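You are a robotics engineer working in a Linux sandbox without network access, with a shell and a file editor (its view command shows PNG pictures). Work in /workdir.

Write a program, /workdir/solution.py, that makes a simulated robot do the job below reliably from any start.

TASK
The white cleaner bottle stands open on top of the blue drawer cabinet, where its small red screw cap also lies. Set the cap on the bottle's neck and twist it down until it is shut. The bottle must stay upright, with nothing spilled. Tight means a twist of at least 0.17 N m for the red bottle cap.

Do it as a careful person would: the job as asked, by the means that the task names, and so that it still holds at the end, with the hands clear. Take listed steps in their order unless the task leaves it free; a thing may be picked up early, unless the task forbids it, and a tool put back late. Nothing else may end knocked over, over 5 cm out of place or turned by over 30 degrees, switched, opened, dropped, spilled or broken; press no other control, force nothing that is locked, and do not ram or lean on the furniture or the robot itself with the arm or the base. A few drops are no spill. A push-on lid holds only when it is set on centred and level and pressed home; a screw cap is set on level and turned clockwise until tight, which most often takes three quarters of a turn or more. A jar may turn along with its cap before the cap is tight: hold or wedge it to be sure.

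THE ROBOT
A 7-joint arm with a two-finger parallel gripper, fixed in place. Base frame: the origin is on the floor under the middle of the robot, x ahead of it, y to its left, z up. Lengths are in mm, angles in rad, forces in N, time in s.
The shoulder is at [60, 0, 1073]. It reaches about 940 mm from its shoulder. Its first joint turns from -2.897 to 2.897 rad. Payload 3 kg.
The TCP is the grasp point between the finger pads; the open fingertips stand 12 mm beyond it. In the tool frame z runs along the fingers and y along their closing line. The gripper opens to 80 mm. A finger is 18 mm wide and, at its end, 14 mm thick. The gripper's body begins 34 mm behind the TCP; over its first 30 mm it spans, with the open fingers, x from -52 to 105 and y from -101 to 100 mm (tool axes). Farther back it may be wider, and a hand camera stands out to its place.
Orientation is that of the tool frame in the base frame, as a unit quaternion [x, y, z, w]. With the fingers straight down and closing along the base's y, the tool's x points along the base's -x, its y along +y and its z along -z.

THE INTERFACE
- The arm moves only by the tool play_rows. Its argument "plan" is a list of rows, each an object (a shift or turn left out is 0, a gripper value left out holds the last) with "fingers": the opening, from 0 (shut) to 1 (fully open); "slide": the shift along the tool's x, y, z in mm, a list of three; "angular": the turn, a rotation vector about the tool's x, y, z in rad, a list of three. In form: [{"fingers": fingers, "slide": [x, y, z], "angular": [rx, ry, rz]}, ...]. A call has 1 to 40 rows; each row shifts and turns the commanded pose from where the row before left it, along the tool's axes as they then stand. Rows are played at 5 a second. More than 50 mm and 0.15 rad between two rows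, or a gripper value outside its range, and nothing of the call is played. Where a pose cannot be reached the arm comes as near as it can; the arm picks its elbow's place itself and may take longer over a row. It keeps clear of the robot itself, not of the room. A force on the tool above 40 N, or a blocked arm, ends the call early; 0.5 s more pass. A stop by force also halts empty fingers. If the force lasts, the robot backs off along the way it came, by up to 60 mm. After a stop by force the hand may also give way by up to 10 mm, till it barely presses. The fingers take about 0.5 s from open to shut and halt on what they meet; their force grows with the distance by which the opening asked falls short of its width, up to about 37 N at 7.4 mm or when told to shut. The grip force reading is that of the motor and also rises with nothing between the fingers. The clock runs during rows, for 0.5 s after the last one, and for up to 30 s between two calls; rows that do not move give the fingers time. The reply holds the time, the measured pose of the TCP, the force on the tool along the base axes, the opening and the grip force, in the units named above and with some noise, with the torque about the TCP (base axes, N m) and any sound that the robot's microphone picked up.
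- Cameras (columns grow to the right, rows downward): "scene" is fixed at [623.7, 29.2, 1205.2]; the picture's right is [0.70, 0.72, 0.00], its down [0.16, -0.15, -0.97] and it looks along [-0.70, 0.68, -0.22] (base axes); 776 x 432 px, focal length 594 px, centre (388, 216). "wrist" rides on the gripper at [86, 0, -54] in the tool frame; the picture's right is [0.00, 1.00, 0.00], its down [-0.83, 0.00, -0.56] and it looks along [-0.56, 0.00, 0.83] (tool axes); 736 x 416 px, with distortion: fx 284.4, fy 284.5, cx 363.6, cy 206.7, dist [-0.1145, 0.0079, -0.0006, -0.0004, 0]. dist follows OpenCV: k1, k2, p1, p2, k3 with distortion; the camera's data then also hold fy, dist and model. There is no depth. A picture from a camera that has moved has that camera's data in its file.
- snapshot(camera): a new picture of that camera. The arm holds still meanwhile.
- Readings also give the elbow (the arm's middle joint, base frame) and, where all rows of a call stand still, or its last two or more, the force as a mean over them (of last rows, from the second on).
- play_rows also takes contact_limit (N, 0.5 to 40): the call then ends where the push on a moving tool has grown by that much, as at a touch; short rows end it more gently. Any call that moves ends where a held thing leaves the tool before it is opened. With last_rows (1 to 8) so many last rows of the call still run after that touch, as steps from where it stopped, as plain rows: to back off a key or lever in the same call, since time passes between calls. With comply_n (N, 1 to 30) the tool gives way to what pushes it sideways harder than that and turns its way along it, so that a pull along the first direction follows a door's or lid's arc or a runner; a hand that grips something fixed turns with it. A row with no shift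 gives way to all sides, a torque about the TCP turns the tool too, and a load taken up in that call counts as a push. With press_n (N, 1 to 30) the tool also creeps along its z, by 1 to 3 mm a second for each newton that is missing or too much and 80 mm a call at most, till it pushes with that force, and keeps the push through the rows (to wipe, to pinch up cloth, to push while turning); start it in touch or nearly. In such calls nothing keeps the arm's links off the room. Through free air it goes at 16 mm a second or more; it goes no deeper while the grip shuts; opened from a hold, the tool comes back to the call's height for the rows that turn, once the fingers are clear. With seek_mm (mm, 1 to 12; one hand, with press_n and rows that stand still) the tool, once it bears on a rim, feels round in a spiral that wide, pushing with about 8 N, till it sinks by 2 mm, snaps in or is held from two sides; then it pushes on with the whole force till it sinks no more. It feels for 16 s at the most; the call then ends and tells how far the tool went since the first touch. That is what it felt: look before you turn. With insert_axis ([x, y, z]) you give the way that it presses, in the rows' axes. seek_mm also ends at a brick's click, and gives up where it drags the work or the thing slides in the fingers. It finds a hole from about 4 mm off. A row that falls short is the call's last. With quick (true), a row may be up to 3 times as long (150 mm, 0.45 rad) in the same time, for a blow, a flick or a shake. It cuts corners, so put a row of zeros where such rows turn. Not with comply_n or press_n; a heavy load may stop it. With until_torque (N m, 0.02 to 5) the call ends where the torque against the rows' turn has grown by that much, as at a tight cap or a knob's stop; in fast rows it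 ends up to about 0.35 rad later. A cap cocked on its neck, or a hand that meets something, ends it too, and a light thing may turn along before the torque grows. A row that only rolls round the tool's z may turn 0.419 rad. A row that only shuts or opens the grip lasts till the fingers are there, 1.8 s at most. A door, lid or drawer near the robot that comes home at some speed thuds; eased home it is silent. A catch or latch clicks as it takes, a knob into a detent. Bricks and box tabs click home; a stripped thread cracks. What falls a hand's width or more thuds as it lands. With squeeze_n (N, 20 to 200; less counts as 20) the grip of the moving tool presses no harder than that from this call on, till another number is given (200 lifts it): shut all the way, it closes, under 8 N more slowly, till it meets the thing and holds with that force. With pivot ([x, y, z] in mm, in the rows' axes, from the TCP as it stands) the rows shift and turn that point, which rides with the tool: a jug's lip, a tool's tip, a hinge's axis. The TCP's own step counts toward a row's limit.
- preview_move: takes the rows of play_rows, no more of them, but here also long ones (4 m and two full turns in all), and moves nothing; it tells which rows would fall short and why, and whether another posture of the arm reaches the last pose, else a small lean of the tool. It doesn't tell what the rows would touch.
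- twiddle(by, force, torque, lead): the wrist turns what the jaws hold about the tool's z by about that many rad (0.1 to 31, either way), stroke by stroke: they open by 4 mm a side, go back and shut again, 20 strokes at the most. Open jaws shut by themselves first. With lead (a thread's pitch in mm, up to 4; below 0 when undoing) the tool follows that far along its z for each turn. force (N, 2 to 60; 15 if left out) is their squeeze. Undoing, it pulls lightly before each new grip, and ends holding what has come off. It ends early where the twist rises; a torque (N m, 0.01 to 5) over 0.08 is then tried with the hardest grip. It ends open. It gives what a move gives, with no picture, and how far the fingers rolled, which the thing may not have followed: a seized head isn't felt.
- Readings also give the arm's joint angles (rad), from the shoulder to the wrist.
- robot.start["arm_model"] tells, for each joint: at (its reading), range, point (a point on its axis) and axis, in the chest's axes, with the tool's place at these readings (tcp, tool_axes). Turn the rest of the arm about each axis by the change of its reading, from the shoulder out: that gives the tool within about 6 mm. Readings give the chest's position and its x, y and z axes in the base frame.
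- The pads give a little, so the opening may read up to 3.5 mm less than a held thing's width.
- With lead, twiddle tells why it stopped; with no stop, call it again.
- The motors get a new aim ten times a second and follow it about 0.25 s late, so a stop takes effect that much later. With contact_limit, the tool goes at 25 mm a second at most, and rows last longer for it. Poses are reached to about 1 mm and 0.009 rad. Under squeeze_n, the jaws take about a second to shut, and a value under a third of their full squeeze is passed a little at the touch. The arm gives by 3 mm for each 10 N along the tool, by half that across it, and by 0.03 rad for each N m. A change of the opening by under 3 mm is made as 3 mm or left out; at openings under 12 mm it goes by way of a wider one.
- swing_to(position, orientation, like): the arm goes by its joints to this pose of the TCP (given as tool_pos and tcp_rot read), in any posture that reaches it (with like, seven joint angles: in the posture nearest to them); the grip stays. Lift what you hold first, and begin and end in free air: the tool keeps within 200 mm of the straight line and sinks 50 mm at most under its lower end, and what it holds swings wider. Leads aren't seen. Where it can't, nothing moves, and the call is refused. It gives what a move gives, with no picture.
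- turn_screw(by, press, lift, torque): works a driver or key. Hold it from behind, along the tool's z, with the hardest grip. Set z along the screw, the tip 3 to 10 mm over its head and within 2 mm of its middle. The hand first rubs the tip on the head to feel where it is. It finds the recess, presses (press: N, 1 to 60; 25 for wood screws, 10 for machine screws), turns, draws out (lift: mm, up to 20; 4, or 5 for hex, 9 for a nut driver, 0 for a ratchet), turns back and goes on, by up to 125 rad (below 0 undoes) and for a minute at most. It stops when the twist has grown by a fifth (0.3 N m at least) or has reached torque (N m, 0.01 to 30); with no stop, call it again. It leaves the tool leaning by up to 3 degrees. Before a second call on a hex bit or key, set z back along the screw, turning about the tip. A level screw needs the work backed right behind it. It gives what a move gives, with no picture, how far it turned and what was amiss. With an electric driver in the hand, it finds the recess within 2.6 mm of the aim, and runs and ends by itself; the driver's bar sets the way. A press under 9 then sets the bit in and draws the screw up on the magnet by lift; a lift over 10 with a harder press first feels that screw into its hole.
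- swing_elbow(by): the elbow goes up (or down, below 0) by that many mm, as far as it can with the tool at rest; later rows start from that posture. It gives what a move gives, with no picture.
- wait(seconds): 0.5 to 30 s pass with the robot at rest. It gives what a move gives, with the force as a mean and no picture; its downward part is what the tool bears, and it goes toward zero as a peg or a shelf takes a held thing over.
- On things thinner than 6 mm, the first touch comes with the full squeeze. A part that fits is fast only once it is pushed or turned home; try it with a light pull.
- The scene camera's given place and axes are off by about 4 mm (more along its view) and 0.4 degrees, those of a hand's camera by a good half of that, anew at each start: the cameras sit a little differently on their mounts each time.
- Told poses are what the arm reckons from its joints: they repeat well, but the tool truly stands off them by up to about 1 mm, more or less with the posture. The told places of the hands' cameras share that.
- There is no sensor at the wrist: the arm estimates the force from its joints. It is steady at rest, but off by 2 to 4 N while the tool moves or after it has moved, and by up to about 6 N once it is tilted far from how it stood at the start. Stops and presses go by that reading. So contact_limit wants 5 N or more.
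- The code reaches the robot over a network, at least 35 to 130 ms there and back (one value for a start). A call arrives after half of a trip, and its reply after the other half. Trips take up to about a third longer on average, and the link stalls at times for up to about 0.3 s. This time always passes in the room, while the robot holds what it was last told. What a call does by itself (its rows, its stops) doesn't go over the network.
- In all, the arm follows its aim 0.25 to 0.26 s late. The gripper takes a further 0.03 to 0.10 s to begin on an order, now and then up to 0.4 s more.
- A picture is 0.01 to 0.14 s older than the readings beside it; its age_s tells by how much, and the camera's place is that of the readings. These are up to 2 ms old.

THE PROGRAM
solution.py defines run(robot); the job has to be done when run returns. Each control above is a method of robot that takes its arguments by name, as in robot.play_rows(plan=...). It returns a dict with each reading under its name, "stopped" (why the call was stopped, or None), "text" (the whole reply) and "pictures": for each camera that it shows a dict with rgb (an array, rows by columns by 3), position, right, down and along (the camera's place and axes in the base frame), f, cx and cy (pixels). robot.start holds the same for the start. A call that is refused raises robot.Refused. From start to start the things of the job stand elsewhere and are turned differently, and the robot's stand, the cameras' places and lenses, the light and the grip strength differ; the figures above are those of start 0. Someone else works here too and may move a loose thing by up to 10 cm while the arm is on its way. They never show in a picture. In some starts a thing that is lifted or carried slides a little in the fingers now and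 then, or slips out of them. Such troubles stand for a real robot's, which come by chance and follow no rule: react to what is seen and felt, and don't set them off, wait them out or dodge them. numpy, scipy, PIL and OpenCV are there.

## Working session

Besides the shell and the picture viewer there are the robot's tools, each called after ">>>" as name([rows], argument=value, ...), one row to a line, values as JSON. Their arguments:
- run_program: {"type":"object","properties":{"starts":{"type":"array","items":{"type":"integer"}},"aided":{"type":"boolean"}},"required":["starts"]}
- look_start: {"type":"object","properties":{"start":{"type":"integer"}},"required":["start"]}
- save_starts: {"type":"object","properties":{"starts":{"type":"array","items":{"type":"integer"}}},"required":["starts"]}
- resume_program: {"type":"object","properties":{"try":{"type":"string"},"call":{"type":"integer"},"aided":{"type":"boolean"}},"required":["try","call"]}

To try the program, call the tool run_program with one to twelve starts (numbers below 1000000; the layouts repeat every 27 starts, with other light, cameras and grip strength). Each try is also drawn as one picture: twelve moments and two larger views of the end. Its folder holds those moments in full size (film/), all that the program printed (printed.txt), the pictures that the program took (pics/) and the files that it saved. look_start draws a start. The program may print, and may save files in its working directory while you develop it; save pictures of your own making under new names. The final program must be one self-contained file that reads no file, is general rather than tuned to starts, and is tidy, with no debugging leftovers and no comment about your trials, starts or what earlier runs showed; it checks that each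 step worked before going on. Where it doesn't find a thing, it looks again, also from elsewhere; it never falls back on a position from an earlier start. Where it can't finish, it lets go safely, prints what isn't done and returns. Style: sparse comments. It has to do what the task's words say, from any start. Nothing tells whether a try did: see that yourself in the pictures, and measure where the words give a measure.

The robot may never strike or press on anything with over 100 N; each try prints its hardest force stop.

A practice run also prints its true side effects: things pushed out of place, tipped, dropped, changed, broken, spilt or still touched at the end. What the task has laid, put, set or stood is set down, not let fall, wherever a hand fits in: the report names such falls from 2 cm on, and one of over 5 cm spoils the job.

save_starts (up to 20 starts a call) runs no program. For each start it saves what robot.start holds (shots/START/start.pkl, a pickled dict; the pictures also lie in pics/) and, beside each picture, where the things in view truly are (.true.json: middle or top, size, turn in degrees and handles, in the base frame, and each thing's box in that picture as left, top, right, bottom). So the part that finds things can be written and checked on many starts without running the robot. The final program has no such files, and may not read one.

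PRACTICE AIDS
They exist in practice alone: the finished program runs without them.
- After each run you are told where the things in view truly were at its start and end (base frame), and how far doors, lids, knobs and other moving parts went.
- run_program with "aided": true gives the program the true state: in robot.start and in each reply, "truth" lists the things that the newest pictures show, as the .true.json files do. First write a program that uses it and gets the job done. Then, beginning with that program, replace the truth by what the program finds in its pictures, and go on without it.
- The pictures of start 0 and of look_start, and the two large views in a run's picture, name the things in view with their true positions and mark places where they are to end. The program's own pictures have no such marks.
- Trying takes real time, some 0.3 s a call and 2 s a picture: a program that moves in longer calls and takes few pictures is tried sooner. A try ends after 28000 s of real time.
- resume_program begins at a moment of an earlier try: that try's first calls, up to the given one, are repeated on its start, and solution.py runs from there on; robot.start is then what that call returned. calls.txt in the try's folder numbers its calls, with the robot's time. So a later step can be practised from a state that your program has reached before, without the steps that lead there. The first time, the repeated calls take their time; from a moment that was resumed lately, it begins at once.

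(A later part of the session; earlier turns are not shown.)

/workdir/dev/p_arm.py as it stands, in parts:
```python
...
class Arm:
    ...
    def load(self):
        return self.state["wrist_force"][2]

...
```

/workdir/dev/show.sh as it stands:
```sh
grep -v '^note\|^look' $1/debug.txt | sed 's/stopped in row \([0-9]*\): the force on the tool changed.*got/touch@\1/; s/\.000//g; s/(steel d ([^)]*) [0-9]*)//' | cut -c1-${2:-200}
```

>>> run_program(starts=[24,1,2,3,4,5,7,8], aided=true)

```text
start 24: the program ran to its end; ended at 266 s after 145 calls; force stops 0; side effects: none; picture: runs/022_start24/film.png
truly, at the start (base frame, mm): cleaner bottle middle [337.0, 383.0, 874.0], turned -168.0 degrees
truly, at the end (base frame, mm): cleaner bottle middle [338.0, 378.0, 874.0], turned 140.0 degrees; red bottle cap middle [338.0, 378.0, 944.0], turned 104.0 degrees; steel dish middle [293.0, 477.0, 825.0], turned -135.0 degrees
The cap is on the bottle and tight.

start 1: the program ran to its end; ended at 161 s after 87 calls; force stops 0; side effects: none; picture: runs/022_start1/film.png
truly, at the start (base frame, mm): cleaner bottle middle [45.0, 755.0, 874.0], turned -135.0 degrees; blue wiping cloth middle [242.0, 482.0, 801.0], its own corners [[116.0, 360.0, 801.0], [355.0, 355.0, 802.0], [362.0, 597.0, 801.0], [123.0, 601.0, 801.0]], 100% lying open
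truly, at the end (base frame, mm): cleaner bottle middle [44.0, 756.0, 874.0], turned -180.0 degrees; red bottle cap middle [44.0, 756.0, 944.0], turned 41.0 degrees; steel dish middle [273.0, 770.0, 825.0], turned 0.0 degrees; tub lid middle [-140.0, 750.0, 776.0], turned 0.0 degrees; parts tub middle [-140.0, 750.0, 749.0], turned 0.0 degrees; label printer plug middle [-140.0, 925.0, 753.0], turned 0.0 degrees
truly, parts that move: top cabinet drawer slides from 0 (shut) to 420 (open) mm: 0 at the start, 0 to 0 on the way, 0 at the end; print button slides from 0 (shut) to 3 (open) mm: -0 at the start, -0 to -0 on the way, -0 at the end
The cap is on the bottle and tight.

start 2: the program ran to its end; ended at 181 s after 104 calls; force stops 0; side effects: none; picture: runs/022_start2/film.png
truly, at the start (base frame, mm): cleaner bottle middle [203.0, 692.0, 874.0], turned -136.0 degrees; blue wiping cloth middle [242.0, 482.0, 801.0], its own corners [[116.0, 360.0, 801.0], [355.0, 355.0, 802.0], [362.0, 597.0, 801.0], [123.0, 601.0, 801.0]], 100% lying open; top cabinet drawer middle [240.0, 474.0, 670.0], slid to 0.0 (shut 0.0, open 420.0)
truly, at the end (base frame, mm): cleaner bottle middle [201.0, 693.0, 874.0], turned -161.0 degrees; red bottle cap middle [201.0, 693.0, 944.0], turned -145.0 degrees; steel dish middle [220.0, 812.0, 825.0], turned 0.0 degrees; blue wiping cloth middle [242.0, 482.0, 801.0], its own corners [[116.0, 360.0, 801.0], [355.0, 355.0, 802.0], [362.0, 597.0, 801.0], [123.0, 601.0, 801.0]], 100% lying open
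truly, parts that move: top cabinet drawer slides from 0 (shut) to 420 (open) mm: 0 at the start, 0 to 0 on the way, 0 at the end; middle cabinet drawer slides from 0 (shut) to 420 (open) mm: 0 at the start, 0 to 0 on the way, 0 at the end
The cap is on the bottle and tight.

start 3: the program ran to its end; ended at 293 s after 150 calls; force stops 0; side effects: none; picture: runs/022_start3/film.png
truly, at the start (base frame, mm): cleaner bottle middle [135.0, 754.0, 874.0], turned -147.0 degrees; blue wiping cloth middle [292.0, 482.0, 801.0], its own corners [[166.0, 360.0, 801.0], [405.0, 355.0, 802.0], [412.0, 597.0, 801.0], [173.0, 601.0, 801.0]], 100% lying open
truly, at the end (base frame, mm): cleaner bottle middle [135.0, 752.0, 874.0], turned 10.0 degrees; red bottle cap middle [135.0, 752.0, 944.0], turned -35.0 degrees; steel dish middle [237.0, 770.0, 825.0], turned 0.0 degrees; tub lid middle [-90.0, 750.0, 776.0], turned 0.0 degrees; blue wiping cloth middle [292.0, 482.0, 801.0], its own corners [[166.0, 360.0, 801.0], [405.0, 355.0, 802.0], [412.0, 597.0, 801.0], [173.0, 601.0, 801.0]], 100% lying open; parts tub middle [-90.0, 750.0, 749.0], turned 0.0 degrees
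truly, parts that move: print button slides from 0 (shut) to 3 (open) mm: -0 at the start, -0 to -0 on the way, -0 at the end
The cap is on the bottle and tight.

start 4: the program ran to its end; ended at 278 s after 149 calls; force stops 0; side effects: none; picture: runs/022_start4/film.png
truly, at the start (base frame, mm): cleaner bottle middle [461.0, 665.0, 874.0], turned 94.0 degrees; sponge middle [-90.0, 630.0, 736.0]; blue wiping cloth middle [292.0, 532.0, 801.0], its own corners [[166.0, 410.0, 801.0], [405.0, 405.0, 802.0], [412.0, 647.0, 801.0], [173.0, 651.0, 801.0]], 100% lying open
truly, at the end (base frame, mm): cleaner bottle middle [459.0, 665.0, 874.0], turned -11.0 degrees; red bottle cap middle [459.0, 665.0, 944.0], turned 83.0 degrees; steel dish middle [451.0, 820.0, 825.0], turned 0.0 degrees; blue wiping cloth middle [292.0, 532.0, 801.0], its own corners [[166.0, 410.0, 801.0], [405.0, 405.0, 802.0], [412.0, 647.0, 801.0], [173.0, 651.0, 801.0]], 100% lying open
truly, parts that move: top cabinet drawer slides from 0 (shut) to 420 (open) mm: 0 at the start, 0 to 0 on the way, 0 at the end
The cap is on the bottle and tight.

start 5: the program ran to its end; ended at 425 s after 210 calls; force stops 0; side effects: none; picture: runs/022_start5/film.png
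truly, at the start (base frame, mm): cleaner bottle middle [233.0, 717.0, 874.0], turned 64.0 degrees; blue wiping cloth middle [342.0, 532.0, 801.0], its own corners [[216.0, 410.0, 801.0], [455.0, 405.0, 802.0], [462.0, 647.0, 801.0], [223.0, 651.0, 801.0]], 100% lying open
truly, at the end (base frame, mm): cleaner bottle middle [249.0, 711.0, 874.0], turned 96.0 degrees; red bottle cap middle [249.0, 711.0, 944.0], turned -88.0 degrees; steel dish middle [275.0, 820.0, 825.0], turned 0.0 degrees; blue wiping cloth middle [342.0, 532.0, 801.0], its own corners [[216.0, 410.0, 801.0], [455.0, 405.0, 802.0], [462.0, 647.0, 801.0], [223.0, 651.0, 801.0]], 100% lying open
truly, parts that move: top cabinet drawer slides from 0 (shut) to 420 (open) mm: 0 at the start, 0 to 0 on the way, 0 at the end
The cap is on the bottle and tight.

start 7: the program ran to its end; ended at 242 s after 134 calls; force stops 0; side effects: none; picture: runs/022_start7/film.png
truly, at the start (base frame, mm): cleaner bottle middle [26.0, 685.0, 874.0], turned 126.0 degrees
truly, at the end (base frame, mm): cleaner bottle middle [29.0, 674.0, 874.0], turned 64.0 degrees; red bottle cap middle [29.0, 674.0, 944.0], turned 118.0 degrees; tub lid middle [-140.0, 750.0, 776.0], turned 0.0 degrees; parts tub middle [-140.0, 750.0, 749.0], turned 0.0 degrees; blue wiping cloth middle [242.0, 482.0, 801.0], its own corners [[116.0, 360.0, 801.0], [355.0, 355.0, 802.0], [362.0, 597.0, 801.0], [123.0, 601.0, 801.0]], 100% lying open; sponge middle [-140.0, 580.0, 736.0]
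truly, parts that move: print button slides from 0 (shut) to 3 (open) mm: -0 at the start, -0 to -0 on the way, -0 at the end
The cap is on the bottle and tight.

start 8: the program ran to its end; ended at 233 s after 119 calls; force stops 0; side effects: none; picture: runs/022_start8/film.png
truly, at the start (base frame, mm): cleaner bottle middle [239.0, 758.0, 874.0], turned -155.0 degrees; sponge middle [-90.0, 580.0, 736.0]
truly, at the end (base frame, mm): cleaner bottle middle [233.0, 753.0, 874.0], turned 113.0 degrees; red bottle cap middle [233.0, 753.0, 944.0], turned 55.0 degrees; steel dish middle [432.0, 770.0, 825.0], turned 0.0 degrees; blue wiping cloth middle [292.0, 482.0, 801.0], its own corners [[166.0, 360.0, 801.0], [405.0, 355.0, 802.0], [412.0, 597.0, 801.0], [173.0, 601.0, 801.0]], 100% lying open
truly, parts that move: top cabinet drawer slides from 0 (shut) to 420 (open) mm: 0 at the start, 0 to 0 on the way, 0 at the end
The cap is on the bottle and tight.
```

```bash
cd /workdir && python dev/sum.py 022
```

```text
start1 G t15 | | g.10 g.24 g.21 | OK
start2 G s t26 t26 t26 t15 | | g.20 g.15 g.22 | OK
start3 G s t15 | | g.04 g.24 g.15 g.07 | g.11 | g.15 g.18 g.02 g.28 | OK
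start4 G s t25 t24 t25 t15 | | g.15 g.16 | g.12 g.21 g.16 g.17 | g.19 | OK
start5 G s t24 t25 t15 | | g.09 g.18 g.12 g.12 | g.06 g.15 g.15 g-.0 g.16 | g.10 g.05 g.10 g.22 | g.09 g.24 | OK
start7 G STOP( stopped in row 6: the held thing left the to) LOST G STOP( stopped in row 9: the held thing left the to) [C@74s>160,663 t0] LOST G s t25 t15 | | g.07 g.25 g.18 g.22 | OK
start8 G s t25 t15 | | g.15 g.20 g.16 g.15 g.12 | g.22 | OK
start24 G s t26 t25 t15 | | g.17 | g.20 g-.0 | g.11 | g.24 | OK
```

```bash
cd /workdir && for s in 5; do echo == $s; sh dev/show.sh runs/022_start$s 190 | grep '^twist\|^gauge\|^inspect\|^touch\|^on rim\|^held\|^hold' | sed 's/ None$//' | cut -c1-125 | head -90; done
```

```text
== 5
held [4.227, 0.435, 9.512] 0.092 ([-0.092, 0.269, 0.028] 0.221) 28.600
hold ([0.471, -2.0, 1.019] -0.021 0.103 38) 28.600
hold ([0.099, -0.354, 0.214] -0.026 0.175 40) 28.600
hold ([0.322, -0.116, 0.696] -0.034 0.192 41) 28.600
touch [0.0, 0.0, 0.0] [0.47, 0.17, 23.7] (-0.400 1.400 0) touch@6
hold ([0.101, 0.132, 0.219] -0.022 0.180 39) 28.600
on rim ([3.545, -2.742, 0.981] [4.01, -2.55, 24.7] 0.269 0.359)
touch [0.0, 0.0, 0.0] [0.6, 0.45, 25.14] (0.800 0.700 -0.700) touch@5
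hold ([-0.064, -0.393, -0.139] 0.001 0.151 36) 28.600
on rim ([-1.606, 1.461, -0.41] [-1.0, 1.92, 24.7] 0.272 0.186)
touch [0.0, 0.0, 0.0] [0.0, 0.04, 15.3] (0.100 0.400 1.100) touch@10
hold ([0.106, -0.015, 0.23] -0.001 0.241 39) 28.600
twist 0 0 10 [0.76, 0.14, 15.09] [0.001, -0.002] (-1.300 -0.400 9.400) (0.180 -0.230 -0.090) 28.600 37.700
twist 0.630 0 18 [-0.26, 0.62, 14.39] [-0.001, -0.003] (-1.500 -2.700 17.600) (0.010 0.110 -0.100) 28.600 38.500
twist 0.630 0 18 [-0.8, -0.33, 13.88] [0.001, -0.004] (-0.700 -1.100 18.300) (-0.190 0.060 -0.050) 28.600 38.200
twist 0.630 0 18 [-0.78, 0.99, 13.71] [0.002, 0.007] (-1.800 -2.400 18.400) (-0.260 0.020 -0.020) 28.600 37.600
twist 0 -6.100 None [-0.68, -0.21, 13.69] [0.0, -0.002] (-1.300 1.400 10.300) (-0.320 0.140 -0.010) 28.600 38.100
twist 0 -2.900 None [-0.12, -0.04, 13.9] [0.004, 0.002] (-1.400 0.300 5.800) (-0.020 0.220 -0.020) 28.600 37.900
inspect 0.569 ([-0.301, 2.252, 0.0] 0.139) (13.564 0.403)
twist 0.630 0 18 [-0.4, 0.45, 12.96] [-0.002, -0.007] (-3.400 -2.800 17.600) (-0.060 0.040 -0.040) 28.600 37.200
twist 0.630 0 18 [0.12, 1.5, 12.86] [-0.002, 0.003] (-2.700 -2 17.400) (-0.010 0.030 -0.180) 28.600 37.600
twist 0.630 0 18 [-0.56, 0.33, 12.36] [-0.003, -0.005] (-3 -0.300 18) (0.120 -0.070 -0.270) 28.600 37.700
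twist 0 -6.100 None [0.22, 0.49, 12.36] [0.001, 0.002] (-1.600 0.200 9.500) (0.330 -0.260 -0.130) 28.600 37.500
twist 0 -2.700 None [0.32, -0.98, 12.56] [0.001, -0.004] (-0.300 1.800 5.900) (0.360 -0.020 -0.160) 28.600 37.400
twist 0 -1.300 None [-0.07, -0.5, 12.46] [-0.001, -0.0] (-0.400 1.800 4.600) (0.310 -0.150 -0.120) 28.600 37.400
inspect 0.275 ([4.74, -3.176, 0.0] 0.190) (12.139 0.425)
twist 0 0 28 [-0.05, 1.61, 12.1] [0.0, -0.012] (-1.800 -3.100 25.700) (-0.030 0.100 0) 28.900 38.600
twist 0 2 None [0.03, 1.51, 12.0] [0.003, -0.011] (-2.300 -2.300 28.400) (-0.060 0.010 -0.080) 28.900 38.100
twist 0.190 2 None [-0.44, 0.46, 11.5] [0.001, -0.001] (-2.300 -3.600 31.700) (0.020 0.080 -0.190) 28.900 38
twist 0.220 1.200 None [-0.31, 0.56, 11.4] [0.001, 0.003] (-3.700 -4.200 33.400) (0.220 0.110 -0.010) 28.900 37.300
twist 0.220 0.500 None [-0.58, 0.17, 11.1] [-0.0, 0.002] (-3.500 -2.600 34.400) (0.380 0.020 -0.080) 28.900 37.200
gauge 0.090 (-3.500 -2.400 34.500)
twist 0 0.100 None [-0.38, 0.39, 11.0] [0.0, -0.001] (-4.200 -2 32.600) (0.430 0.070 -0.170) 28.900 38.100
twist 0.190 0.800 None [-0.73, 0.33, 10.8] [-0.003, -0.007] (-4 0.400 35.200) (0.360 0.090 0.070) 28.900 37.200
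twist 0.220 -0.200 None [0.9, 1.38, 10.7] [-0.003, 0.001] (-1.800 2.600 34.400) (0.600 0.080 0.190) 28.900 38.200
twist 0.220 0.200 None [3.52, -0.41, 10.9] [-0.002, -0.002] (1.500 2.300 33.400) (0.330 -0.150 -0.100) 28.900 38.400
gauge 0.180 (1.300 1.600 33.500)
twist 0 0.600 None [2.64, -0.52, 10.7] [-0.006, 0.0] (4 1.400 33.700) (0.350 -0.230 -0.410) 28.900 37.800
twist 0.090 0.400 None [1.92, -0.85, 10.9] [-0.001, 0.004] (4.300 -2.500 36.200) (0.240 -0.060 0.030) 28.900 37.100
twist 0.100 -0.600 None [-0.07, -1.16, 10.7] [-0.0, 0.005] (2.800 -5.100 35) (0 -0.310 -0.160) 28.900 37.600
twist 0.100 -0.200 None [-1.88, -0.87, 10.8] [0.002, 0.005] (1 -6 36.600) (0.260 -0.190 -0.140) 28.900 37.700
gauge 0.120 (0.600 -4.400 35.900)
twist 0 -0.500 None [-1.58, 0.14, 10.8] [0.003, 0.003] (-1 -5.600 35.300) (0.040 -0.080 -0.200) 28.900 37.700
twist 0.100 -0.300 None [-1.86, 0.69, 10.7] [0.001, -0.007] (-3.200 -1.900 35.300) (0.040 -0.140 -0.080) 28.900 37.600
twist 0.120 -0.200 None [-1.63, 1.28, 10.8] [-0.002, -0.007] (-2.500 2.200 33.200) (0.340 -0.100 -0.040) 28.900 37.400
twist 0.120 0.700 None [-0.02, 1.45, 10.6] [-0.001, -0.004] (-2.700 6.400 31.600) (0.260 -0.260 -0.080) 28.900 37.800
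gauge 0.120 (-2.800 4.900 31.700)
twist 0 -11.600 None [0.34, -0.39, 11.0] [0.005, 0.003] (-1 4.300 16.800) (0.740 -0.060 -0.300) 28.900 37.600
twist 0 -5.600 None [0.03, -1.44, 10.8] [0.007, 0.011] (-0.500 2.800 9.300) (0.480 -0.050 -0.290) 28.900 37.500
twist 0 -2.600 None [-0.35, -1.52, 10.8] [0.003, 0.008] (-2.600 1.200 5.500) (0.230 0.150 -0.290) 28.900 37.800
inspect 0.305 ([3.024, 0.959, 0.0] 0.301) (11.535 0.413)
twist 0 0 28 [-0.44, 1.6, 12.4] [-0.002, -0.007] (-3.800 -5.600 28.100) (0.020 0.070 -0.220) 28.600 37.800
twist 0 2 None [-0.05, 1.4, 12.5] [0.0, -0.008] (-2.800 -3.800 30.300) (0.150 0.010 -0.150) 28.600 37.700
twist 0.090 1.700 None [-0.33, 1.97, 12.3] [-0.002, -0.001] (-4.300 -2 33) (0.120 0.240 -0.040) 28.600 37.600
twist 0.100 0.700 None [-0.02, 1.41, 12.1] [-0.002, -0.006] (-1.400 4.200 31.600) (0.260 0.060 -0.280) 28.600 38
twist 0.100 1.200 None [0.71, 1.09, 12.0] [-0.007, -0.001] (0 3.900 32.200) (0.270 0.040 -0.060) 28.600 38.100
gauge 0.060 (-0.800 2.500 32.500)
twist 0 1 None [1.2, 0.67, 11.7] [-0.003, 0.001] (-2 4.200 32.800) (0.270 -0.050 -0.130) 28.600 37.700
twist 0.160 0.700 None [1.9, -0.91, 11.5] [-0.002, 0.0] (3.200 0.800 34.900) (0.320 0.020 0.030) 28.600 37.600
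twist 0.190 -0 None [-0.11, -1.81, 11.3] [0.003, 0.001] (0.700 -2.600 35.200) (0.260 -0.190 0.080) 28.600 37.700
twist 0.190 -0.100 None [-2.58, -0.31, 11.4] [0.002, 0.002] (-3.900 -3.100 35.100) (0.290 -0.120 -0.010) 28.600 37.400
gauge 0.150 (-3.500 -2 34.900)
twist 0 -0.100 None [-1.9, 0.28, 11.3] [0.004, 0.002] (-5.500 -1.900 34.900) (0.270 -0.150 -0.180) 28.600 37
twist 0.090 -0.200 None [-0.99, 0.92, 11.4] [0.004, -0.004] (-4.900 0.600 34.100) (0.440 -0.070 0.060) 28.600 38
twist 0.100 0.200 None [0.17, 1.22, 11.3] [-0.003, -0.005] (-3.200 3.100 34.400) (0.260 0.050 -0.010) 28.600 37.400
twist 0.100 0.100 None [1.47, 0.7, 11.3] [-0.002, -0.001] (-2.700 4.200 32.700) (0.310 -0.330 -0.110) 28.600 36.900
gauge 0.150 (-3.100 3.300 33.400)
twist 0 0.500 None [1.18, -0.19, 11.4] [-0.004, -0.002] (-0.300 4.800 32.900) (0.320 -0.190 -0.250) 28.600 37.400
twist 0.090 0.700 None [1.86, -0.54, 11.5] [0.0, 0.006] (1.900 1.300 34.200) (0.220 -0.230 0.110) 28.600 37.600
twist 0.100 0.300 None [1.37, -0.85, 11.5] [0.0, 0.006] (2.600 -0.500 35.900) (0.190 -0.240 0) 28.600 37.700
twist 0.100 -0.400 None [0.3, -1.8, 11.2] [-0.003, -0.003] (3.200 0.400 36.100) (0.010 -0.190 -0.070) 28.600 38.100
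gauge -0.040 (2.200 -1.100 36.300)
twist 0 -0.600 None [-0.02, -0.71, 11.3] [-0.0, -0.001] (-0.800 -4.200 35.300) (0.150 -0.490 -0.010) 28.600 37.400
twist 0.140 -0.200 None [-1.71, 0.09, 11.3] [0.001, -0.002] (0.200 -1.500 35.700) (0.190 -0.130 -0.070) 28.600 37.700
twist 0.160 -0.300 None [-1.12, 1.5, 11.1] [0.004, -0.007] (-2 1.900 33.900) (0.230 -0.370 -0.140) 28.600 37.900
twist 0.160 0.400 None [0.01, 1.55, 11.0] [0.001, 0.001] (-1.700 3.900 33.700) (0.410 -0.330 0.060) 28.600 37.500
gauge 0.160 (-0.900 3.200 33.900)
twist 0 -12.400 None [-0.51, -0.75, 11.2] [0.005, 0.0] (-1.800 5.800 17.100) (0.660 -0.180 -0.140) 28.600 37.700
twist 0 -5.600 None [-0.7, -1.3, 11.3] [0.003, 0.01] (-1.700 3.600 9.200) (0.450 -0.120 -0.240) 28.600 37.500
twist 0 -2.500 None [-0.48, -1.4, 11.3] [0.001, 0.009] (-2.500 2.300 3.600) (0.330 0.130 -0.240) 28.600 37.800
inspect 0.271 ([2.503, -0.339, 0.0] 0.216) (11.568 0.391)
twist 0 0 28 [-0.17, 2.15, 12.3] [0.002, -0.011] (-3.800 -4.800 27) (-0.040 0.250 -0.060) 28.600 38
twist 0 2 None [-1.03, 1.54, 12.0] [-0.004, -0.009] (-2.600 -2 24.400) (0.140 0.400 -0.040) 28.600 38.400
twist 0.090 2 None [-1.03, 1.32, 11.8] [-0.002, -0.003] (-3.900 -3.300 32.500) (-0.030 0.190 0.070) 28.600 38.100
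twist 0.100 0.800 None [0.08, 1.76, 11.9] [0.0, -0.007] (-4.600 2.600 32) (0.190 -0.130 -0.060) 28.600 38
twist 0.100 1 None [0.83, 1.35, 11.6] [-0.005, -0.003] (-1.800 4.800 34.200) (0.290 0.050 -0.110) 28.600 38.400
gauge 0.100 (-3.800 3.500 34.400)
twist 0 0.100 None [1.02, 1.04, 11.6] [-0.004, -0.001] (-1.500 4.200 33.400) (0.430 -0.070 -0.160) 28.600 37.900
twist 0.160 0.500 None [2.25, -0.68, 11.5] [-0.003, 0.005] (2.500 4.400 33) (0.360 0.040 -0.010) 28.600 38.200
twist 0.190 0.600 None [1.95, -1.87, 11.3] [0.004, 0.005] (2 -2.800 35.700) (0.290 -0.330 -0.050) 28.600 37.800
```

```bash
cd /workdir && python -c "
import json
for t in json.load(open('shots/0/pics/000_scene.true.json'))['things']:
    if 'bottle' in t['name']: print(t)
"; cat dev/e10.py dev/e9.py; ls runs | head -40
```

```text
{'name': 'cleaner bottle', 'centre': [71.0, 594.0, 874.0], 'size': [56.0, 56.0, 148.0], 'yaw': -27.0, 'tilt': 0, 'foot_top_z': [800.0, 948.0], 'box': [378, 269, 418, 376]}
SHOULDER = np.array([60.0, 0.0, 1073.0]); MAST = np.array([-150.0, 170.0])
def run(robot):
    a = Arm(robot)
    c = sorted([(e + (1 if k < 90 else 0), p) for v in robot.start['pictures'].values() for e, p, k in cap_candidates(View(v))], key=lambda i: i[0])[0][1]
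    a.leave_mast()
    p = np.r_[(SHOULDER + 380 * bearing(azimuth(c)))[:2], 1200]
    ok = [a.move((p, a.pose[1], 0))]
    for w in (0.7, 0, -0.7):
        ok.append(a.move((p, yaw_for(p, w), 0))); robot.snapshot(camera='wrist')
    print(ok, a.state['joint angles'], list(a.state.get('pictures', {})))
def run(robot):
    a = Arm(robot)
    def q(tag): print(tag, a.r['t'], a.r['tool_pos'], a.r['joint angles'], a.r['elbow'], a.r['wrist_force'], a.r['stopped'], [l[:120] for l in a.r['text'].split('\n') if 'reach' in l])
    M = np.array([-150, 170.0])
    for t in np.radians(np.arange(135, 391, 22.5)):
        a.go(np.r_[M + 190 * np.array([np.cos(t), np.sin(t)]), 1190], down(3.5)); q(round(np.degrees(t)))
    a.go([120, 380, 1200], down(3.5)); q('end')
    a.r = robot.swing_elbow(by=200); q('elbow')
    a.go([120, 700, 1050], down(3.5)); q('end')
003_start0
004_start0
005_start0
006_start0
007_start0
008_start0
009_start0
010_start0
011_start12
011_start24
011_start4
011_start5
011_start6
011_start7
012_start6
013_start1
013_start26
013_start6
013_start7
014_start6
015_start26
015_start28
015_start6
016_start108
016_start109
016_start110
016_start111
016_start112
016_start113
016_start114
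016_start115
016_start116
017_start117
017_start118
017_start119
017_start120
017_start121
017_start122
017_start123
017_start124
```

```bash
cd /workdir && for s in 1 2 3 4 7 8 24; do echo == $s; grep '^option' runs/022_start$s/debug.txt | tail -1;  sh dev/show.sh runs/022_start$s 190 | grep '^touch\|^on rim\|^held\|^hold\|^STOP.*held' | sed 's/ None$//' | cut -c1-95 ; done
```

```text
== 1
option 9.675 ([153.63, 670.87, 814.0] 6.074 0.000) 23.325
held [-0.392, 0.064, 6.59] 0.388 ([0.279, 0.825, 0.388] 0.158) 29.200
hold ([0.002, 0.172, -0.593] 0.001 0.116 32) 29.200
hold ([-0.001, 0.127, 0.169] -0.009 0.152 33) 29.200
hold ([0.001, 0.05, -0.199] -0.008 0.079 32) 29.200
touch [0.0, 0.0, 0.0] [0.12, -0.31, 14.63] (0.800 0.900 1) touch@9
hold ([0.002, 0.142, -0.423] 0.004 0.155 32) 29.200
== 2
option 15.670 ([98.87, 712.82, 814.97] 3.158 -0.140) 19.456
held [1.098, -0.111, 6.313] 0.314 ([0.3, 1.402, 0.445] 0.127) 28.800
hold ([-0.214, -1.649, -1.54] 0.039 0.313 33) 28.800
hold ([0.015, -0.363, 0.111] 0.036 0.267 32) 28.800
hold ([0.019, -0.464, 0.136] 0.024 0.236 31) 28.800
touch [0.0, 0.0, 0.0] [0.37, -0.02, 26.24] (-2 -0.100 -0.100) touch@5
touch [0.0, 0.0, 0.0] [0.47, 0.08, 26.24] (-2 0 -0.900) touch@4
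touch [0.0, 0.0, 0.0] [0.67, 0.18, 26.24] (-2.500 -0.500 0) touch@4
hold ([0.037, -0.524, 0.269] 0.036 0.288 31) 28.800
on rim ([-1.545, 1.648, -1.539] [-0.87, 1.83, 24.7] 0.145 0.291)
touch [0.0, 0.0, 0.0] [0.03, 0.33, 14.9] (0.700 0.100 0.500) touch@10
hold ([-0.004, -0.259, -0.031] -0.009 0.135 33) 28.800
== 3
option 17.797 ([116.52, 669.95, 816.4] 4.528 -0.349) 23.337
held [3.852, 0.546, 9.53] 0.286 ([0.185, -0.171, 0.126] 0.196) 28.800
hold ([0.11, -0.747, 0.305] 0.036 0.174 37) 28.800
hold ([-0.04, 0.486, -0.11] 0.034 0.175 36) 28.800
hold ([-0.111, 0.12, -0.308] 0.029 0.292 37) 28.800
touch [0.0, 0.0, 0.0] [0.41, -0.17, 15.31] (-1.300 0.200 0.200) touch@11
hold ([-0.093, -0.257, -0.257] 0.025 0.233 37) 28.800
== 4
option 12.491 ([330.88, 721.0, 814.97] 3.753 -0.140) 27.863
held [0.014, -0.431, 8.296] 0.361 ([-0.902, 1.347, 0.112] 0.148) 29.100
hold ([-0.046, -1.014, -0.322] 0.013 0.146 34) 29.100
hold ([0.0, -0.083, 0.003] 0.014 0.154 34) 29.100
hold ([0.041, -0.338, 0.288] 0.005 0.167 34) 29.100
touch [0.0, 0.0, 0.0] [0.36, 0.25, 24.8] (-0.400 -1.800 1.200) touch@4
hold ([-0.008, -0.354, -0.056] 0.018 0.157 34) 29.100
on rim ([0.21, 0.397, -0.104] [0.57, 0.66, 24.7] 0.068 0.446)
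touch [0.0, 0.0, 0.0] [-0.41, 0.19, 24.29] (-0.500 0.500 -1.700) touch@4
hold ([-0.026, -0.157, -0.182] 0.003 0.088 35) 29.100
on rim ([0.429, -0.333, 0.441] [0.03, -0.13, 24.7] 0.047 0.539)
touch [-0.572, 0.82, 0.0] [0.08, 0.62, 25.01] (0.300 0.800 1.600) touch@6
hold ([0.002, 0.125, 0.011] 0.006 0.058 34) 29.100
on rim ([-0.365, 0.32, -0.264] [-0.28, 0.94, 24.7] 0.068 0.493)
touch [0.715, -1.026, 0.0] [0.76, -0.93, 15.4] (-0.500 -1 2.100) touch@10
hold ([-0.008, 0.029, -0.056] 0.003 0.100 35) 29.100
== 7
option 8.300 ([159.21, 660.2, 814.0] 5.263 0.000) 29.010
held [-0.605, -0.129, 6.574] 0.490 ([-0.992, 0.072, 0.132] 0.086) 29
STOP 44.700 [273.1, 667.7, 908.3] stopped in row 6: the held thing left the tool; the commanded
hold False 9
held [0.401, 0.032, 5.997] 0.514 ([-1.022, 0.079, 0.595] 0.087) 29
STOP 74.500 [132.8, 676.9, 998.8] stopped in row 9: the held thing left the tool; the commanded
hold False 10.100
held [0.444, -0.42, 6.812] 0.414 ([-1.7, -1.108, 0.197] 0.103) 29
hold ([-0.001, 0.851, -1.307] 0.001 0.065 30) 28.800
hold ([-0.0, -0.502, -0.22] 0.003 0.153 32) 28.800
hold ([0.0, -0.574, 0.059] -0.018 0.130 32) 28.800
touch [0.0, 0.0, 0.0] [0.66, 0.74, 25.34] (0.700 -0.800 -0.300) touch@4
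hold ([-0.0, -0.409, -0.308] 0.028 0.120 31) 28.800
on rim ([-0.86, 0.933, -0.626] [-0.25, 1.7, 24.7] 0.121 0.393)
touch [0.0, 0.0, 0.0] [-0.34, 0.16, 15.28] (0.100 -1.100 0.400) touch@10
hold ([0.0, 0.071, 0.122] -0.009 0.140 31) 28.800
== 8
option 11.491 ([309.82, 669.28, 814.97] 4.755 -0.140) 27.242
held [1.153, 0.444, 7.677] 0.383 ([-0.875, 0.098, 0.419] 0.113) 29.100
hold ([-0.065, 0.572, -0.455] 0.013 0.162 33) 29.100
hold ([-0.15, 0.073, -1.055] 0.032 0.191 32) 29.100
hold ([0.014, -0.129, 0.097] 0.011 0.214 33) 29.100
touch [0.0, 0.0, 0.0] [0.07, 0.18, 25.45] (0.300 -1.100 -0.900) touch@5
hold ([0.06, -0.147, 0.42] 0.025 0.168 33) 29.100
on rim ([-0.412, 0.606, -0.835] [-0.37, 0.77, 24.7] 0.064 0.458)
touch [0.199, -0.151, 0.0] [-0.42, -0.16, 15.41] (-1.500 -1.100 -0.300) touch@10
hold ([0.03, 0.487, 0.209] 0.001 0.107 33) 29.100
== 24
option 10.100 ([308.14, 633.62, 814.0] 6.839 0.000) 26.155
held [0.506, 0.361, 6.792] 0.543 ([-0.381, 0.235, 0.638] 0.063) 29
hold ([0.0, -0.751, -1.142] 0.049 0.141 30) 29
hold ([0.0, -0.255, -0.178] 0.032 0.145 29) 29
hold ([-0.0, -0.113, 0.366] 0.014 0.101 30) 29
touch [0.0, 0.0, 0.0] [-0.0, 0.21, 25.64] (-0.300 1.300 0.100) touch@4
hold ([-0.0, -0.197, 0.215] 0.036 0.108 32) 29
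on rim ([0.736, 0.596, -0.976] [0.71, 0.82, 24.7] 0.078 0.556)
touch [0.0, 0.0, 0.0] [0.02, 0.24, 24.6] (0.700 1.400 -0.200) touch@5
hold ([0.0, 0.388, -0.361] 0.009 0.082 33) 29
on rim ([-0.11, 0.514, 0.115] [-0.08, 0.74, 24.7] 0.077 0.526)
touch [-0.332, -0.374, 0.0] [-0.2, -0.76, 15.4] (0.500 -1.600 0.500) touch@9
hold ([0.0, -0.488, -0.134] 0.017 0.114 31) 29
```

```bash
cd /workdir && sh dev/show.sh runs/022_start7 190 | grep -v '^hollow\|^dish' | sed -n 8,40p
```

```text
PIC 26.200 ([24.6, 682.9, 1024.9] 3.759 0.001) 0.649 ((cleaner (26 685 874) 0) (red bot (274 670 808) 0) )
option 8.200 ([272.95, 667.21, 814.0] 4.603 0) 25.515
PIC 31.200 ([272.8, 667.3, 1000.6] 4.610 -0.002) -0.517 ((cleaner (26 685 874) 0) (red bot (274 670 808) 0) )
PIC 38 ([273.3, 667.7, 858.8] 4.602 -0) -0.574 ((cleaner (26 685 874) 0) (red bot (274 670 808) 0) )
PIC 40.800 ([273.0, 667.1, 813.7] 4.602 -0.005) -0.600 ((cleaner (26 685 874) 0) (red bot (274 670 808) 0) )
PIC 42.900 ([272.8, 667.1, 813.8] 4.602 -0.005) -0.600 ((cleaner (26 685 874) 0) (red bot (273 670 808) 0) )
held [-0.605, -0.129, 6.574] 0.490 ([-0.992, 0.072, 0.132] 0.086) 29
STOP 44.700 [273.1, 667.7, 908.3] stopped in row 6: the held thing left the tool; the commanded pose is now the measured one () (1.883 0.836 -0.813 1.529 0.663 1.073 -0.552)
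PIC 44.700 ([273.1, 667.7, 908.3] 4.602 0.002) -0.552 ((cleaner (26 685 874) 0) (red bot (274 671 808) 0) )
hold False 9
PIC 52.100 ([236.9, 683.9, 1090.1] 3.556 -0.004) 0.585 ((cleaner (26 685 874) 0) (red bot (274 671 808) 0) )
NEW THING (15 16) [273.36, 669.0, 808.0] [0.0, 0.0, 1.0] 0.333 None
option 8.100 ([273.37, 669.02, 814.0] 4.704 0) 25.584
PIC 57.400 ([272.4, 668.9, 1000.3] 4.707 0.006) -0.595 ((cleaner (26 685 874) 0) (red bot (274 671 808) 0) )
PIC 64.300 ([273.2, 669.0, 857.7] 4.701 -0.004) -0.661 ((cleaner (26 685 874) 0) (red bot (274 671 808) 0) )
PIC 67.100 ([272.6, 669.3, 814.0] 4.701 -0.004) -0.681 ((cleaner (26 685 874) 0) (red bot (274 671 808) 0) )
PIC 69.200 ([272.8, 669.3, 813.5] 4.701 0.001) -0.675 ((cleaner (26 685 874) 0) (red bot (273 671 808) 0) )
held [0.401, 0.032, 5.997] 0.514 ([-1.022, 0.079, 0.595] 0.087) 29
STOP 74.500 [132.8, 676.9, 998.8] stopped in row 9: the held thing left the tool; the commanded pose is now the measured one () (2.075 0.600 -0.763 1.587 0.438 1.133 -1.033)
PIC 74.500 ([132.8, 676.9, 998.8] 5.387 0.006) -1.033 ((cleaner (26 685 874) 0) (red bot (160 663 808) 0) )
hold False 10.100
PIC 81.400 ([237.0, 683.1, 1089.4] 3.557 0) 0.597 ((cleaner (26 685 874) 0) (red bot (160 663 808) 0) )
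NEW THING (15 16) [159.21, 660.21, 808.0] [0.0, 0.0, 1.0] 0.098 None
option 8.300 ([159.21, 660.2, 814.0] 5.263 0) 29.010
PIC 87.400 ([159.1, 660.2, 999.8] 5.262 0.001) -0.953 ((cleaner (26 685 874) 0) (red bot (160 663 808) 0) )
PIC 94.300 ([159.5, 660.3, 858.5] 5.262 0.001) -1.047 ((cleaner (26 685 874) 0) (red bot (160 663 808) 0) )
PIC 97.200 ([158.6, 660.5, 813.7] 5.261 -0.001) -1.065 ((cleaner (26 685 874) 0) (red bot (160 663 808) 0) )
PIC 99.300 ([158.5, 660.5, 813.9] 5.261 -0.001) -1.065 ((cleaner (26 685 874) 0) (red bot (158 661 808) 0) )
held [0.444, -0.42, 6.812] 0.414 ([-1.7, -1.108, 0.197] 0.103) 29
PIC 104.800 ([24.7, 684.3, 1000.5] 5.919 0.004) -1.363 ((cleaner (26 685 874) 0) (red bot (24 685 995) 1) )
hold ([-0.001, 0.851, -1.307] 0.001 0.065 30) 28.800
SLIP
PIC 106.400 ([26.2, 685.4, 979.7] 5.911 -0.008) -1.370 ((cleaner (26 685 874) 0) (red bot (25 686 974) 0) )
```

```bash
cd /workdir; ls; ls dev; wc -l dev/p_*.py; cat dev/p_head.py dev/p_vis.py
```

```text
__pycache__
dev
pics
runs
shots
solution.py
start0
build.sh
cam.py
crops.py
data.py
e1.py
e10.py
e2.py
e3.py
e4.py
e5.py
e6.py
e7.py
e8.py
e9.py
lib.py
p_arm.py
p_dbg.py
p_fit.py
p_head.py
p_job.py
p_job_v1.py
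p_vis.py
s1.png
s2.png
s3.png
sheet.py
show.sh
sum.py
t1.py
t2.py
t3.py
t4.py
t5.py
t6.py
top.py
v.png
vis.py
  101 dev/p_arm.py
   26 dev/p_dbg.py
  134 dev/p_fit.py
   67 dev/p_head.py
  577 dev/p_job.py
  476 dev/p_job_v1.py
  169 dev/p_vis.py
 1550 total
"""Sets the red screw cap on the cleaner bottle and twists it tight. Lengths in mm, base frame."""
import collections
import itertools

import cv2
import numpy as np
from scipy import ndimage
from scipy.optimize import least_squares
from scipy.spatial.transform import Rotation

UP = np.array([0.0, 0.0, 1.0])
SHOULDER = np.array([60.0, 0.0, 1073.0])
MAST = np.array([-150.0, 170.0])

TOP = 800.0
CABINET = np.array([516.0, 616.0])
HOUSING = np.array([143.0, 363.0])  # its corner from the cabinet's middle; it runs left and back

# (radius, height) of the round things, and the level of their middles
CAP, CAP_LEVEL = (15.0, 16.0), TOP + 8
RING, RING_LEVEL = (14.8, 2.0), TOP + 131
BOTTLE = (28.0, 148.0)
DISH = (46.0, 50.0)

# Heights of the cap's middle over the ring, and of the TCP over the cap's middle
ON_RIM, SHUT, GRIP = 24.7, 12.5, 6.0
TRAVEL = TOP + 200
OPEN = 0.6

WRISTS = np.arange(-3.2, 1.55, 0.1)
TILTS = np.radians([0, -8, 8, -14, 14, -20, 20, -25, 28, 36])
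TILT_RANGE = np.radians([-28, 50])
STROKE = 1.9
FREE_TURN = 3.9
PRESS = 35.0
TIGHT = 0.19


def unit(vector):
    return vector / np.linalg.norm(vector, axis=-1, keepdims=True)


def turn(vector):
    return Rotation.from_rotvec(vector).as_matrix()


def bearing(angle):
    return np.array([np.cos(angle), np.sin(angle), 0.0])


def block(xs, ys, zs, spacing=9.0):
    """Points on the surface of a box."""
    axes = [np.linspace(low, high, int((high - low) / spacing) + 2) for low, high in (xs, ys, zs)]
    points = np.array(list(itertools.product(*axes)))
    return points[((points == points.min(0)) | (points == points.max(0))).any(1)]


def circle(centre, axis, radius, count=72):
    u = unit(np.cross(axis, np.eye(3)[np.argmin(abs(axis))]))
    angles = np.linspace(0, 2 * np.pi, count, endpoint=False)[:, None]
    return centre + radius * (np.cos(angles) * u + np.sin(angles) * np.cross(axis, u))


def fingers(gap):
    """Outline points of the two fingers in the tool frame."""
    one = np.vstack([block((-10, 10), (0, 15), (-10, 12)), block((-11, 11), (8, 32), (-34, -26))]) + [0, gap / 2, 0]
    return one, one * [1, -1, 1]


class View:
    """A white-balanced picture. `mount` corrects the told camera pose: a shift and a turn in its axes."""

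    def __init__(self, picture, mount):
        self.mount = mount
        self.focal = np.array([picture["f"], picture.get("fy", picture["f"])], float)
        self.middle = np.array([picture["cx"], picture["cy"]], float)
        self.dist = np.asarray(picture.get("dist", np.zeros(5)), float)
        self.told_place = np.asarray(picture["position"], float)
        axes = np.column_stack([picture["right"], picture["down"], picture["along"]])
        self.told_axes = Rotation.from_matrix(axes).as_matrix()
        rgb = np.array(picture["rgb"], np.float32)
        pixels = rgb[::4, ::4].reshape(-1, 3)
        rgb *= 200.0 / np.median(pixels[pixels.min(1) >= np.percentile(pixels.min(1), 65)], 0)
        self.light = np.log(rgb.max(2) + 10)
        self.red = rgb[..., 0] - rgb[..., 1:].mean(2) - np.maximum(rgb[..., 1] - rgb[..., 2], 0)
        self.blue = rgb[..., 2] - rgb[..., 0]
        self.hidden = np.zeros(self.red.shape, np.uint8)

    def pose(self, mount=None):
        mount = self.mount if mount is None else mount
        return self.told_place + self.told_axes @ mount[:3], self.told_axes @ turn(mount[3:])

    def warp(self, xy):
        k1, k2, p1, p2, k3 = self.dist
        x, y = xy[..., 0], xy[..., 1]
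        r2 = x * x + y * y
        gain = 1 + r2 * (k1 + r2 * (k2 + r2 * k3))
        return np.stack([x * gain + 2 * p1 * x * y + p2 * (r2 + 2 * x * x),
                         y * gain + p1 * (r2 + 2 * y * y) + 2 * p2 * x * y], -1)

    def project(self, points):
        place, axes = self.pose()
        local = (points - place) @ axes
        xy = local[..., :2] / np.maximum(local[..., 2:], 1e-3)
        return self.middle + self.focal * self.warp(xy / np.maximum(np.linalg.norm(xy, axis=-1, keepdims=True) / 2, 1))

    def rays(self, pixels):
        seen = (pixels - self.middle) / self.focal
        xy = seen.copy()
        for _ in range(25):
            xy = np.clip(xy + seen - self.warp(xy), -2, 2)
        return np.concatenate([xy, np.ones_like(xy[..., :1])], -1)

    def mask(self, points, border):
        """The part of the picture that a convex thing covers."""
        hull = cv2.convexHull(self.project(points).round().astype(np.int32))
        covered = cv2.fillConvexPoly(np.zeros_like(self.hidden), hull, 1)
        return cv2.polylines(covered, [hull], True, 1, 2 * border)

    def sample(self, image, pixels):
        """Values at the pixels; NaN outside the picture and behind the fingers."""
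        image = np.where(self.hidden, np.nan, image)
        return ndimage.map_coordinates(image, [pixels[..., 1], pixels[..., 0]], order=1, cval=np.nan)


def grid(middle, angle, size, step, level):
    u, v = np.meshgrid(*[np.arange(-side / 2, side / 2 + 0.1, step) for side in size])
    return np.stack([u, v, np.zeros_like(u)], -1) @ turn(angle * UP).T + [middle[0], middle[1], level]


def mean_seen(layers):
    layers = np.array(layers)
    return np.nansum(layers, 0) / np.maximum(np.isfinite(layers).sum(0), 1)


class Cabinet:
    """The cabinet's top, fitted as a bright rectangle round `inside`; the cloth marks its front."""

    def __init__(self, views, inside):
        step = 4.0
        points = grid(inside, 0.0, (1500, 1500), step, TOP)
        slopes = mean_seen([np.gradient(ndimage.gaussian_filter(view.sample(view.light, view.project(points)), 1.0))
                            for view in views]).astype(np.float32)
        slopes /= np.maximum(np.hypot(*slopes), 0.012)
        count = len(points)
        half_u, half_v = (CABINET / 2 / step).round().astype(int)
        centre = count // 2
        window = np.s_[centre - half_v:centre + half_v, centre - half_u:centre + half_u]
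        self.score = -np.inf
        for degrees in range(180):
            matrix = cv2.getRotationMatrix2D((centre, centre), degrees, 1.0)
            along_y, along_x = (cv2.warpAffine(slope, matrix, (count, count)) for slope in slopes)
            cos, sin = matrix[0, :2]
            along_u, along_v = cos * along_x + sin * along_y, cos * along_y - sin * along_x
            sides = cv2.blur(along_u * abs(along_u), (3, 2 * half_v))
            ends = cv2.blur(along_v * abs(along_v), (2 * half_u, 3))
            score = (np.roll(sides, half_u, 1) - np.roll(sides, -half_u, 1)
                     + np.roll(ends, half_v, 0) - np.roll(ends, -half_v, 0))[window] / 4
            if score.max() > self.score:
                row, column = np.unravel_index(score.argmax(), score.shape)
                self.score, self.angle = score.max(), np.radians(degrees)
                self.middle = points[centre, centre] + turn(self.angle * UP) @ [column - half_u, row - half_v, 0] * step
        top = grid(self.middle, self.angle, CABINET - 40, 8.0, TOP)
        cloth = mean_seen([view.sample(view.blue, view.project(top)) > 40 for view in views])
        if cloth[len(top) // 2:].sum() > cloth[:len(top) // 2].sum():
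            self.angle += np.pi
        self.axes = turn(self.angle * UP)

    def local(self, points):
        return ((points - self.middle) @ self.axes)[..., :2]

    def housing_distance(self, points):
        outside = (self.local(points) - HOUSING) * [1, -1]
        return np.linalg.norm(np.maximum(outside, 0), axis=-1) + np.minimum(outside.max(-1), 0)

    def holds(self, points, margin=0.0):
        return (abs(self.local(points)) <= CABINET / 2 - margin).all(-1)

    def spot(self, views, images, level, bands, step, margin):
        """Where on a level a round pattern of (inner, outer, weight) bands fits best, and how well."""
        points = grid(self.middle, self.angle, CABINET + 60, step, level)
        reach = int(bands[-1][1] / step) + 1
        radius = np.hypot(*np.mgrid[-reach:reach + 1, -reach:reach + 1]) * step
        scores = []
        for view, image in zip(views, images):
            layer = view.sample(image, view.project(points)).astype(np.float32)
            seen, values = np.isfinite(layer).astype(np.float32), np.nan_to_num(layer)
            scores.append(np.zeros_like(values))
            for inner, outer, weight in bands:
                kernel = ((radius >= inner) & (radius <= outer)).astype(np.float32)
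                share, total = (cv2.filter2D(part, -1, kernel / kernel.sum()) for part in (seen, values))
                scores[-1] += np.where(share > 0.5, weight * total / np.maximum(share, 0.5), np.nan)
        score = np.where(self.holds(points, margin), mean_seen(scores), 0)
        return points.reshape(-1, 3)[score.argmax()], score.max()

    def spot_cap(self, views, level=CAP_LEVEL):
        images = [np.clip(view.red, 0, 80) for view in views]
        return self.spot(views, images, level, [(0, 14, 1), (26, 34, -1)], 2.0, -5)

    def spot_ring(self, views, cap):
        images = [np.clip(view.red, 0, 50) for view in views]
        if cap is not None:
            images = [np.where(view.mask(rims(cap, UP, CAP), 5), np.nan, image) for view, image in zip(views, images)]
        return self.spot(views, images, RING_LEVEL, [(0, 7, -1), (11, 17, 1), (22, 28, -1)], 2.0, 0)

    def spot_dish(self, views):
        top = grid(self.middle, self.angle, CABINET, 20.0, TOP)
        levels = [np.nanpercentile(np.append(view.sample(view.light, view.project(top)), 0), 60) for view in views]
        images = [np.clip(level - view.light, 0.1, 0.5) for level, view in zip(levels, views)]
        return self.spot(views, images, TOP + DISH[1], [(0, 44, 1), (50, 62, -1)], 4.0, 30)


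def rims(centre, axis, size):
    return np.vstack([circle(centre + side * size[1] / 2 * axis, axis, size[0]) for side in (-1, 1)])


def on_cloth(view, point):
    around = view.project(circle(np.r_[point[:2], TOP], UP, 26.0))
    return (view.sample(view.blue, around) > 40).mean() > 0.1


def cap_guesses(view):
    """Red patches that could be the cap lying on the cabinet, each with a measure of doubt."""
    red = cv2.GaussianBlur(view.red, (0, 0), 0.7)
    labels, _ = ndimage.label(red > 14, np.ones((3, 3)))
    for index, box in enumerate(ndimage.find_objects(labels), 1):
        patch = np.where(labels[box] == index, red[box], 0)
        pixels = (np.argwhere(patch > max(14, 0.3 * patch.max()))[:, ::-1] + [box[1].start, box[0].start]).astype(np.float32)
        if len(pixels) < 8 or patch.max() < 45:
            continue
        ray = view.told_axes @ view.rays(pixels.mean(0))
        centre = view.told_place + ray * (CAP_LEVEL - view.told_place[2]) / min(ray[2], -1e-3)
        if np.linalg.norm((centre - SHOULDER)[:2]) < 950:
            expected = cv2.contourArea(outline(view, centre, UP, CAP)[0].astype(np.float32))
            solid = len(pixels) / (cv2.contourArea(cv2.convexHull(pixels)) + 1)
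            yield abs(np.log(len(pixels) / (1.15 * expected + 1))) + 2 * max(0.95 - solid, 0) + (patch.max() < 80), centre
```

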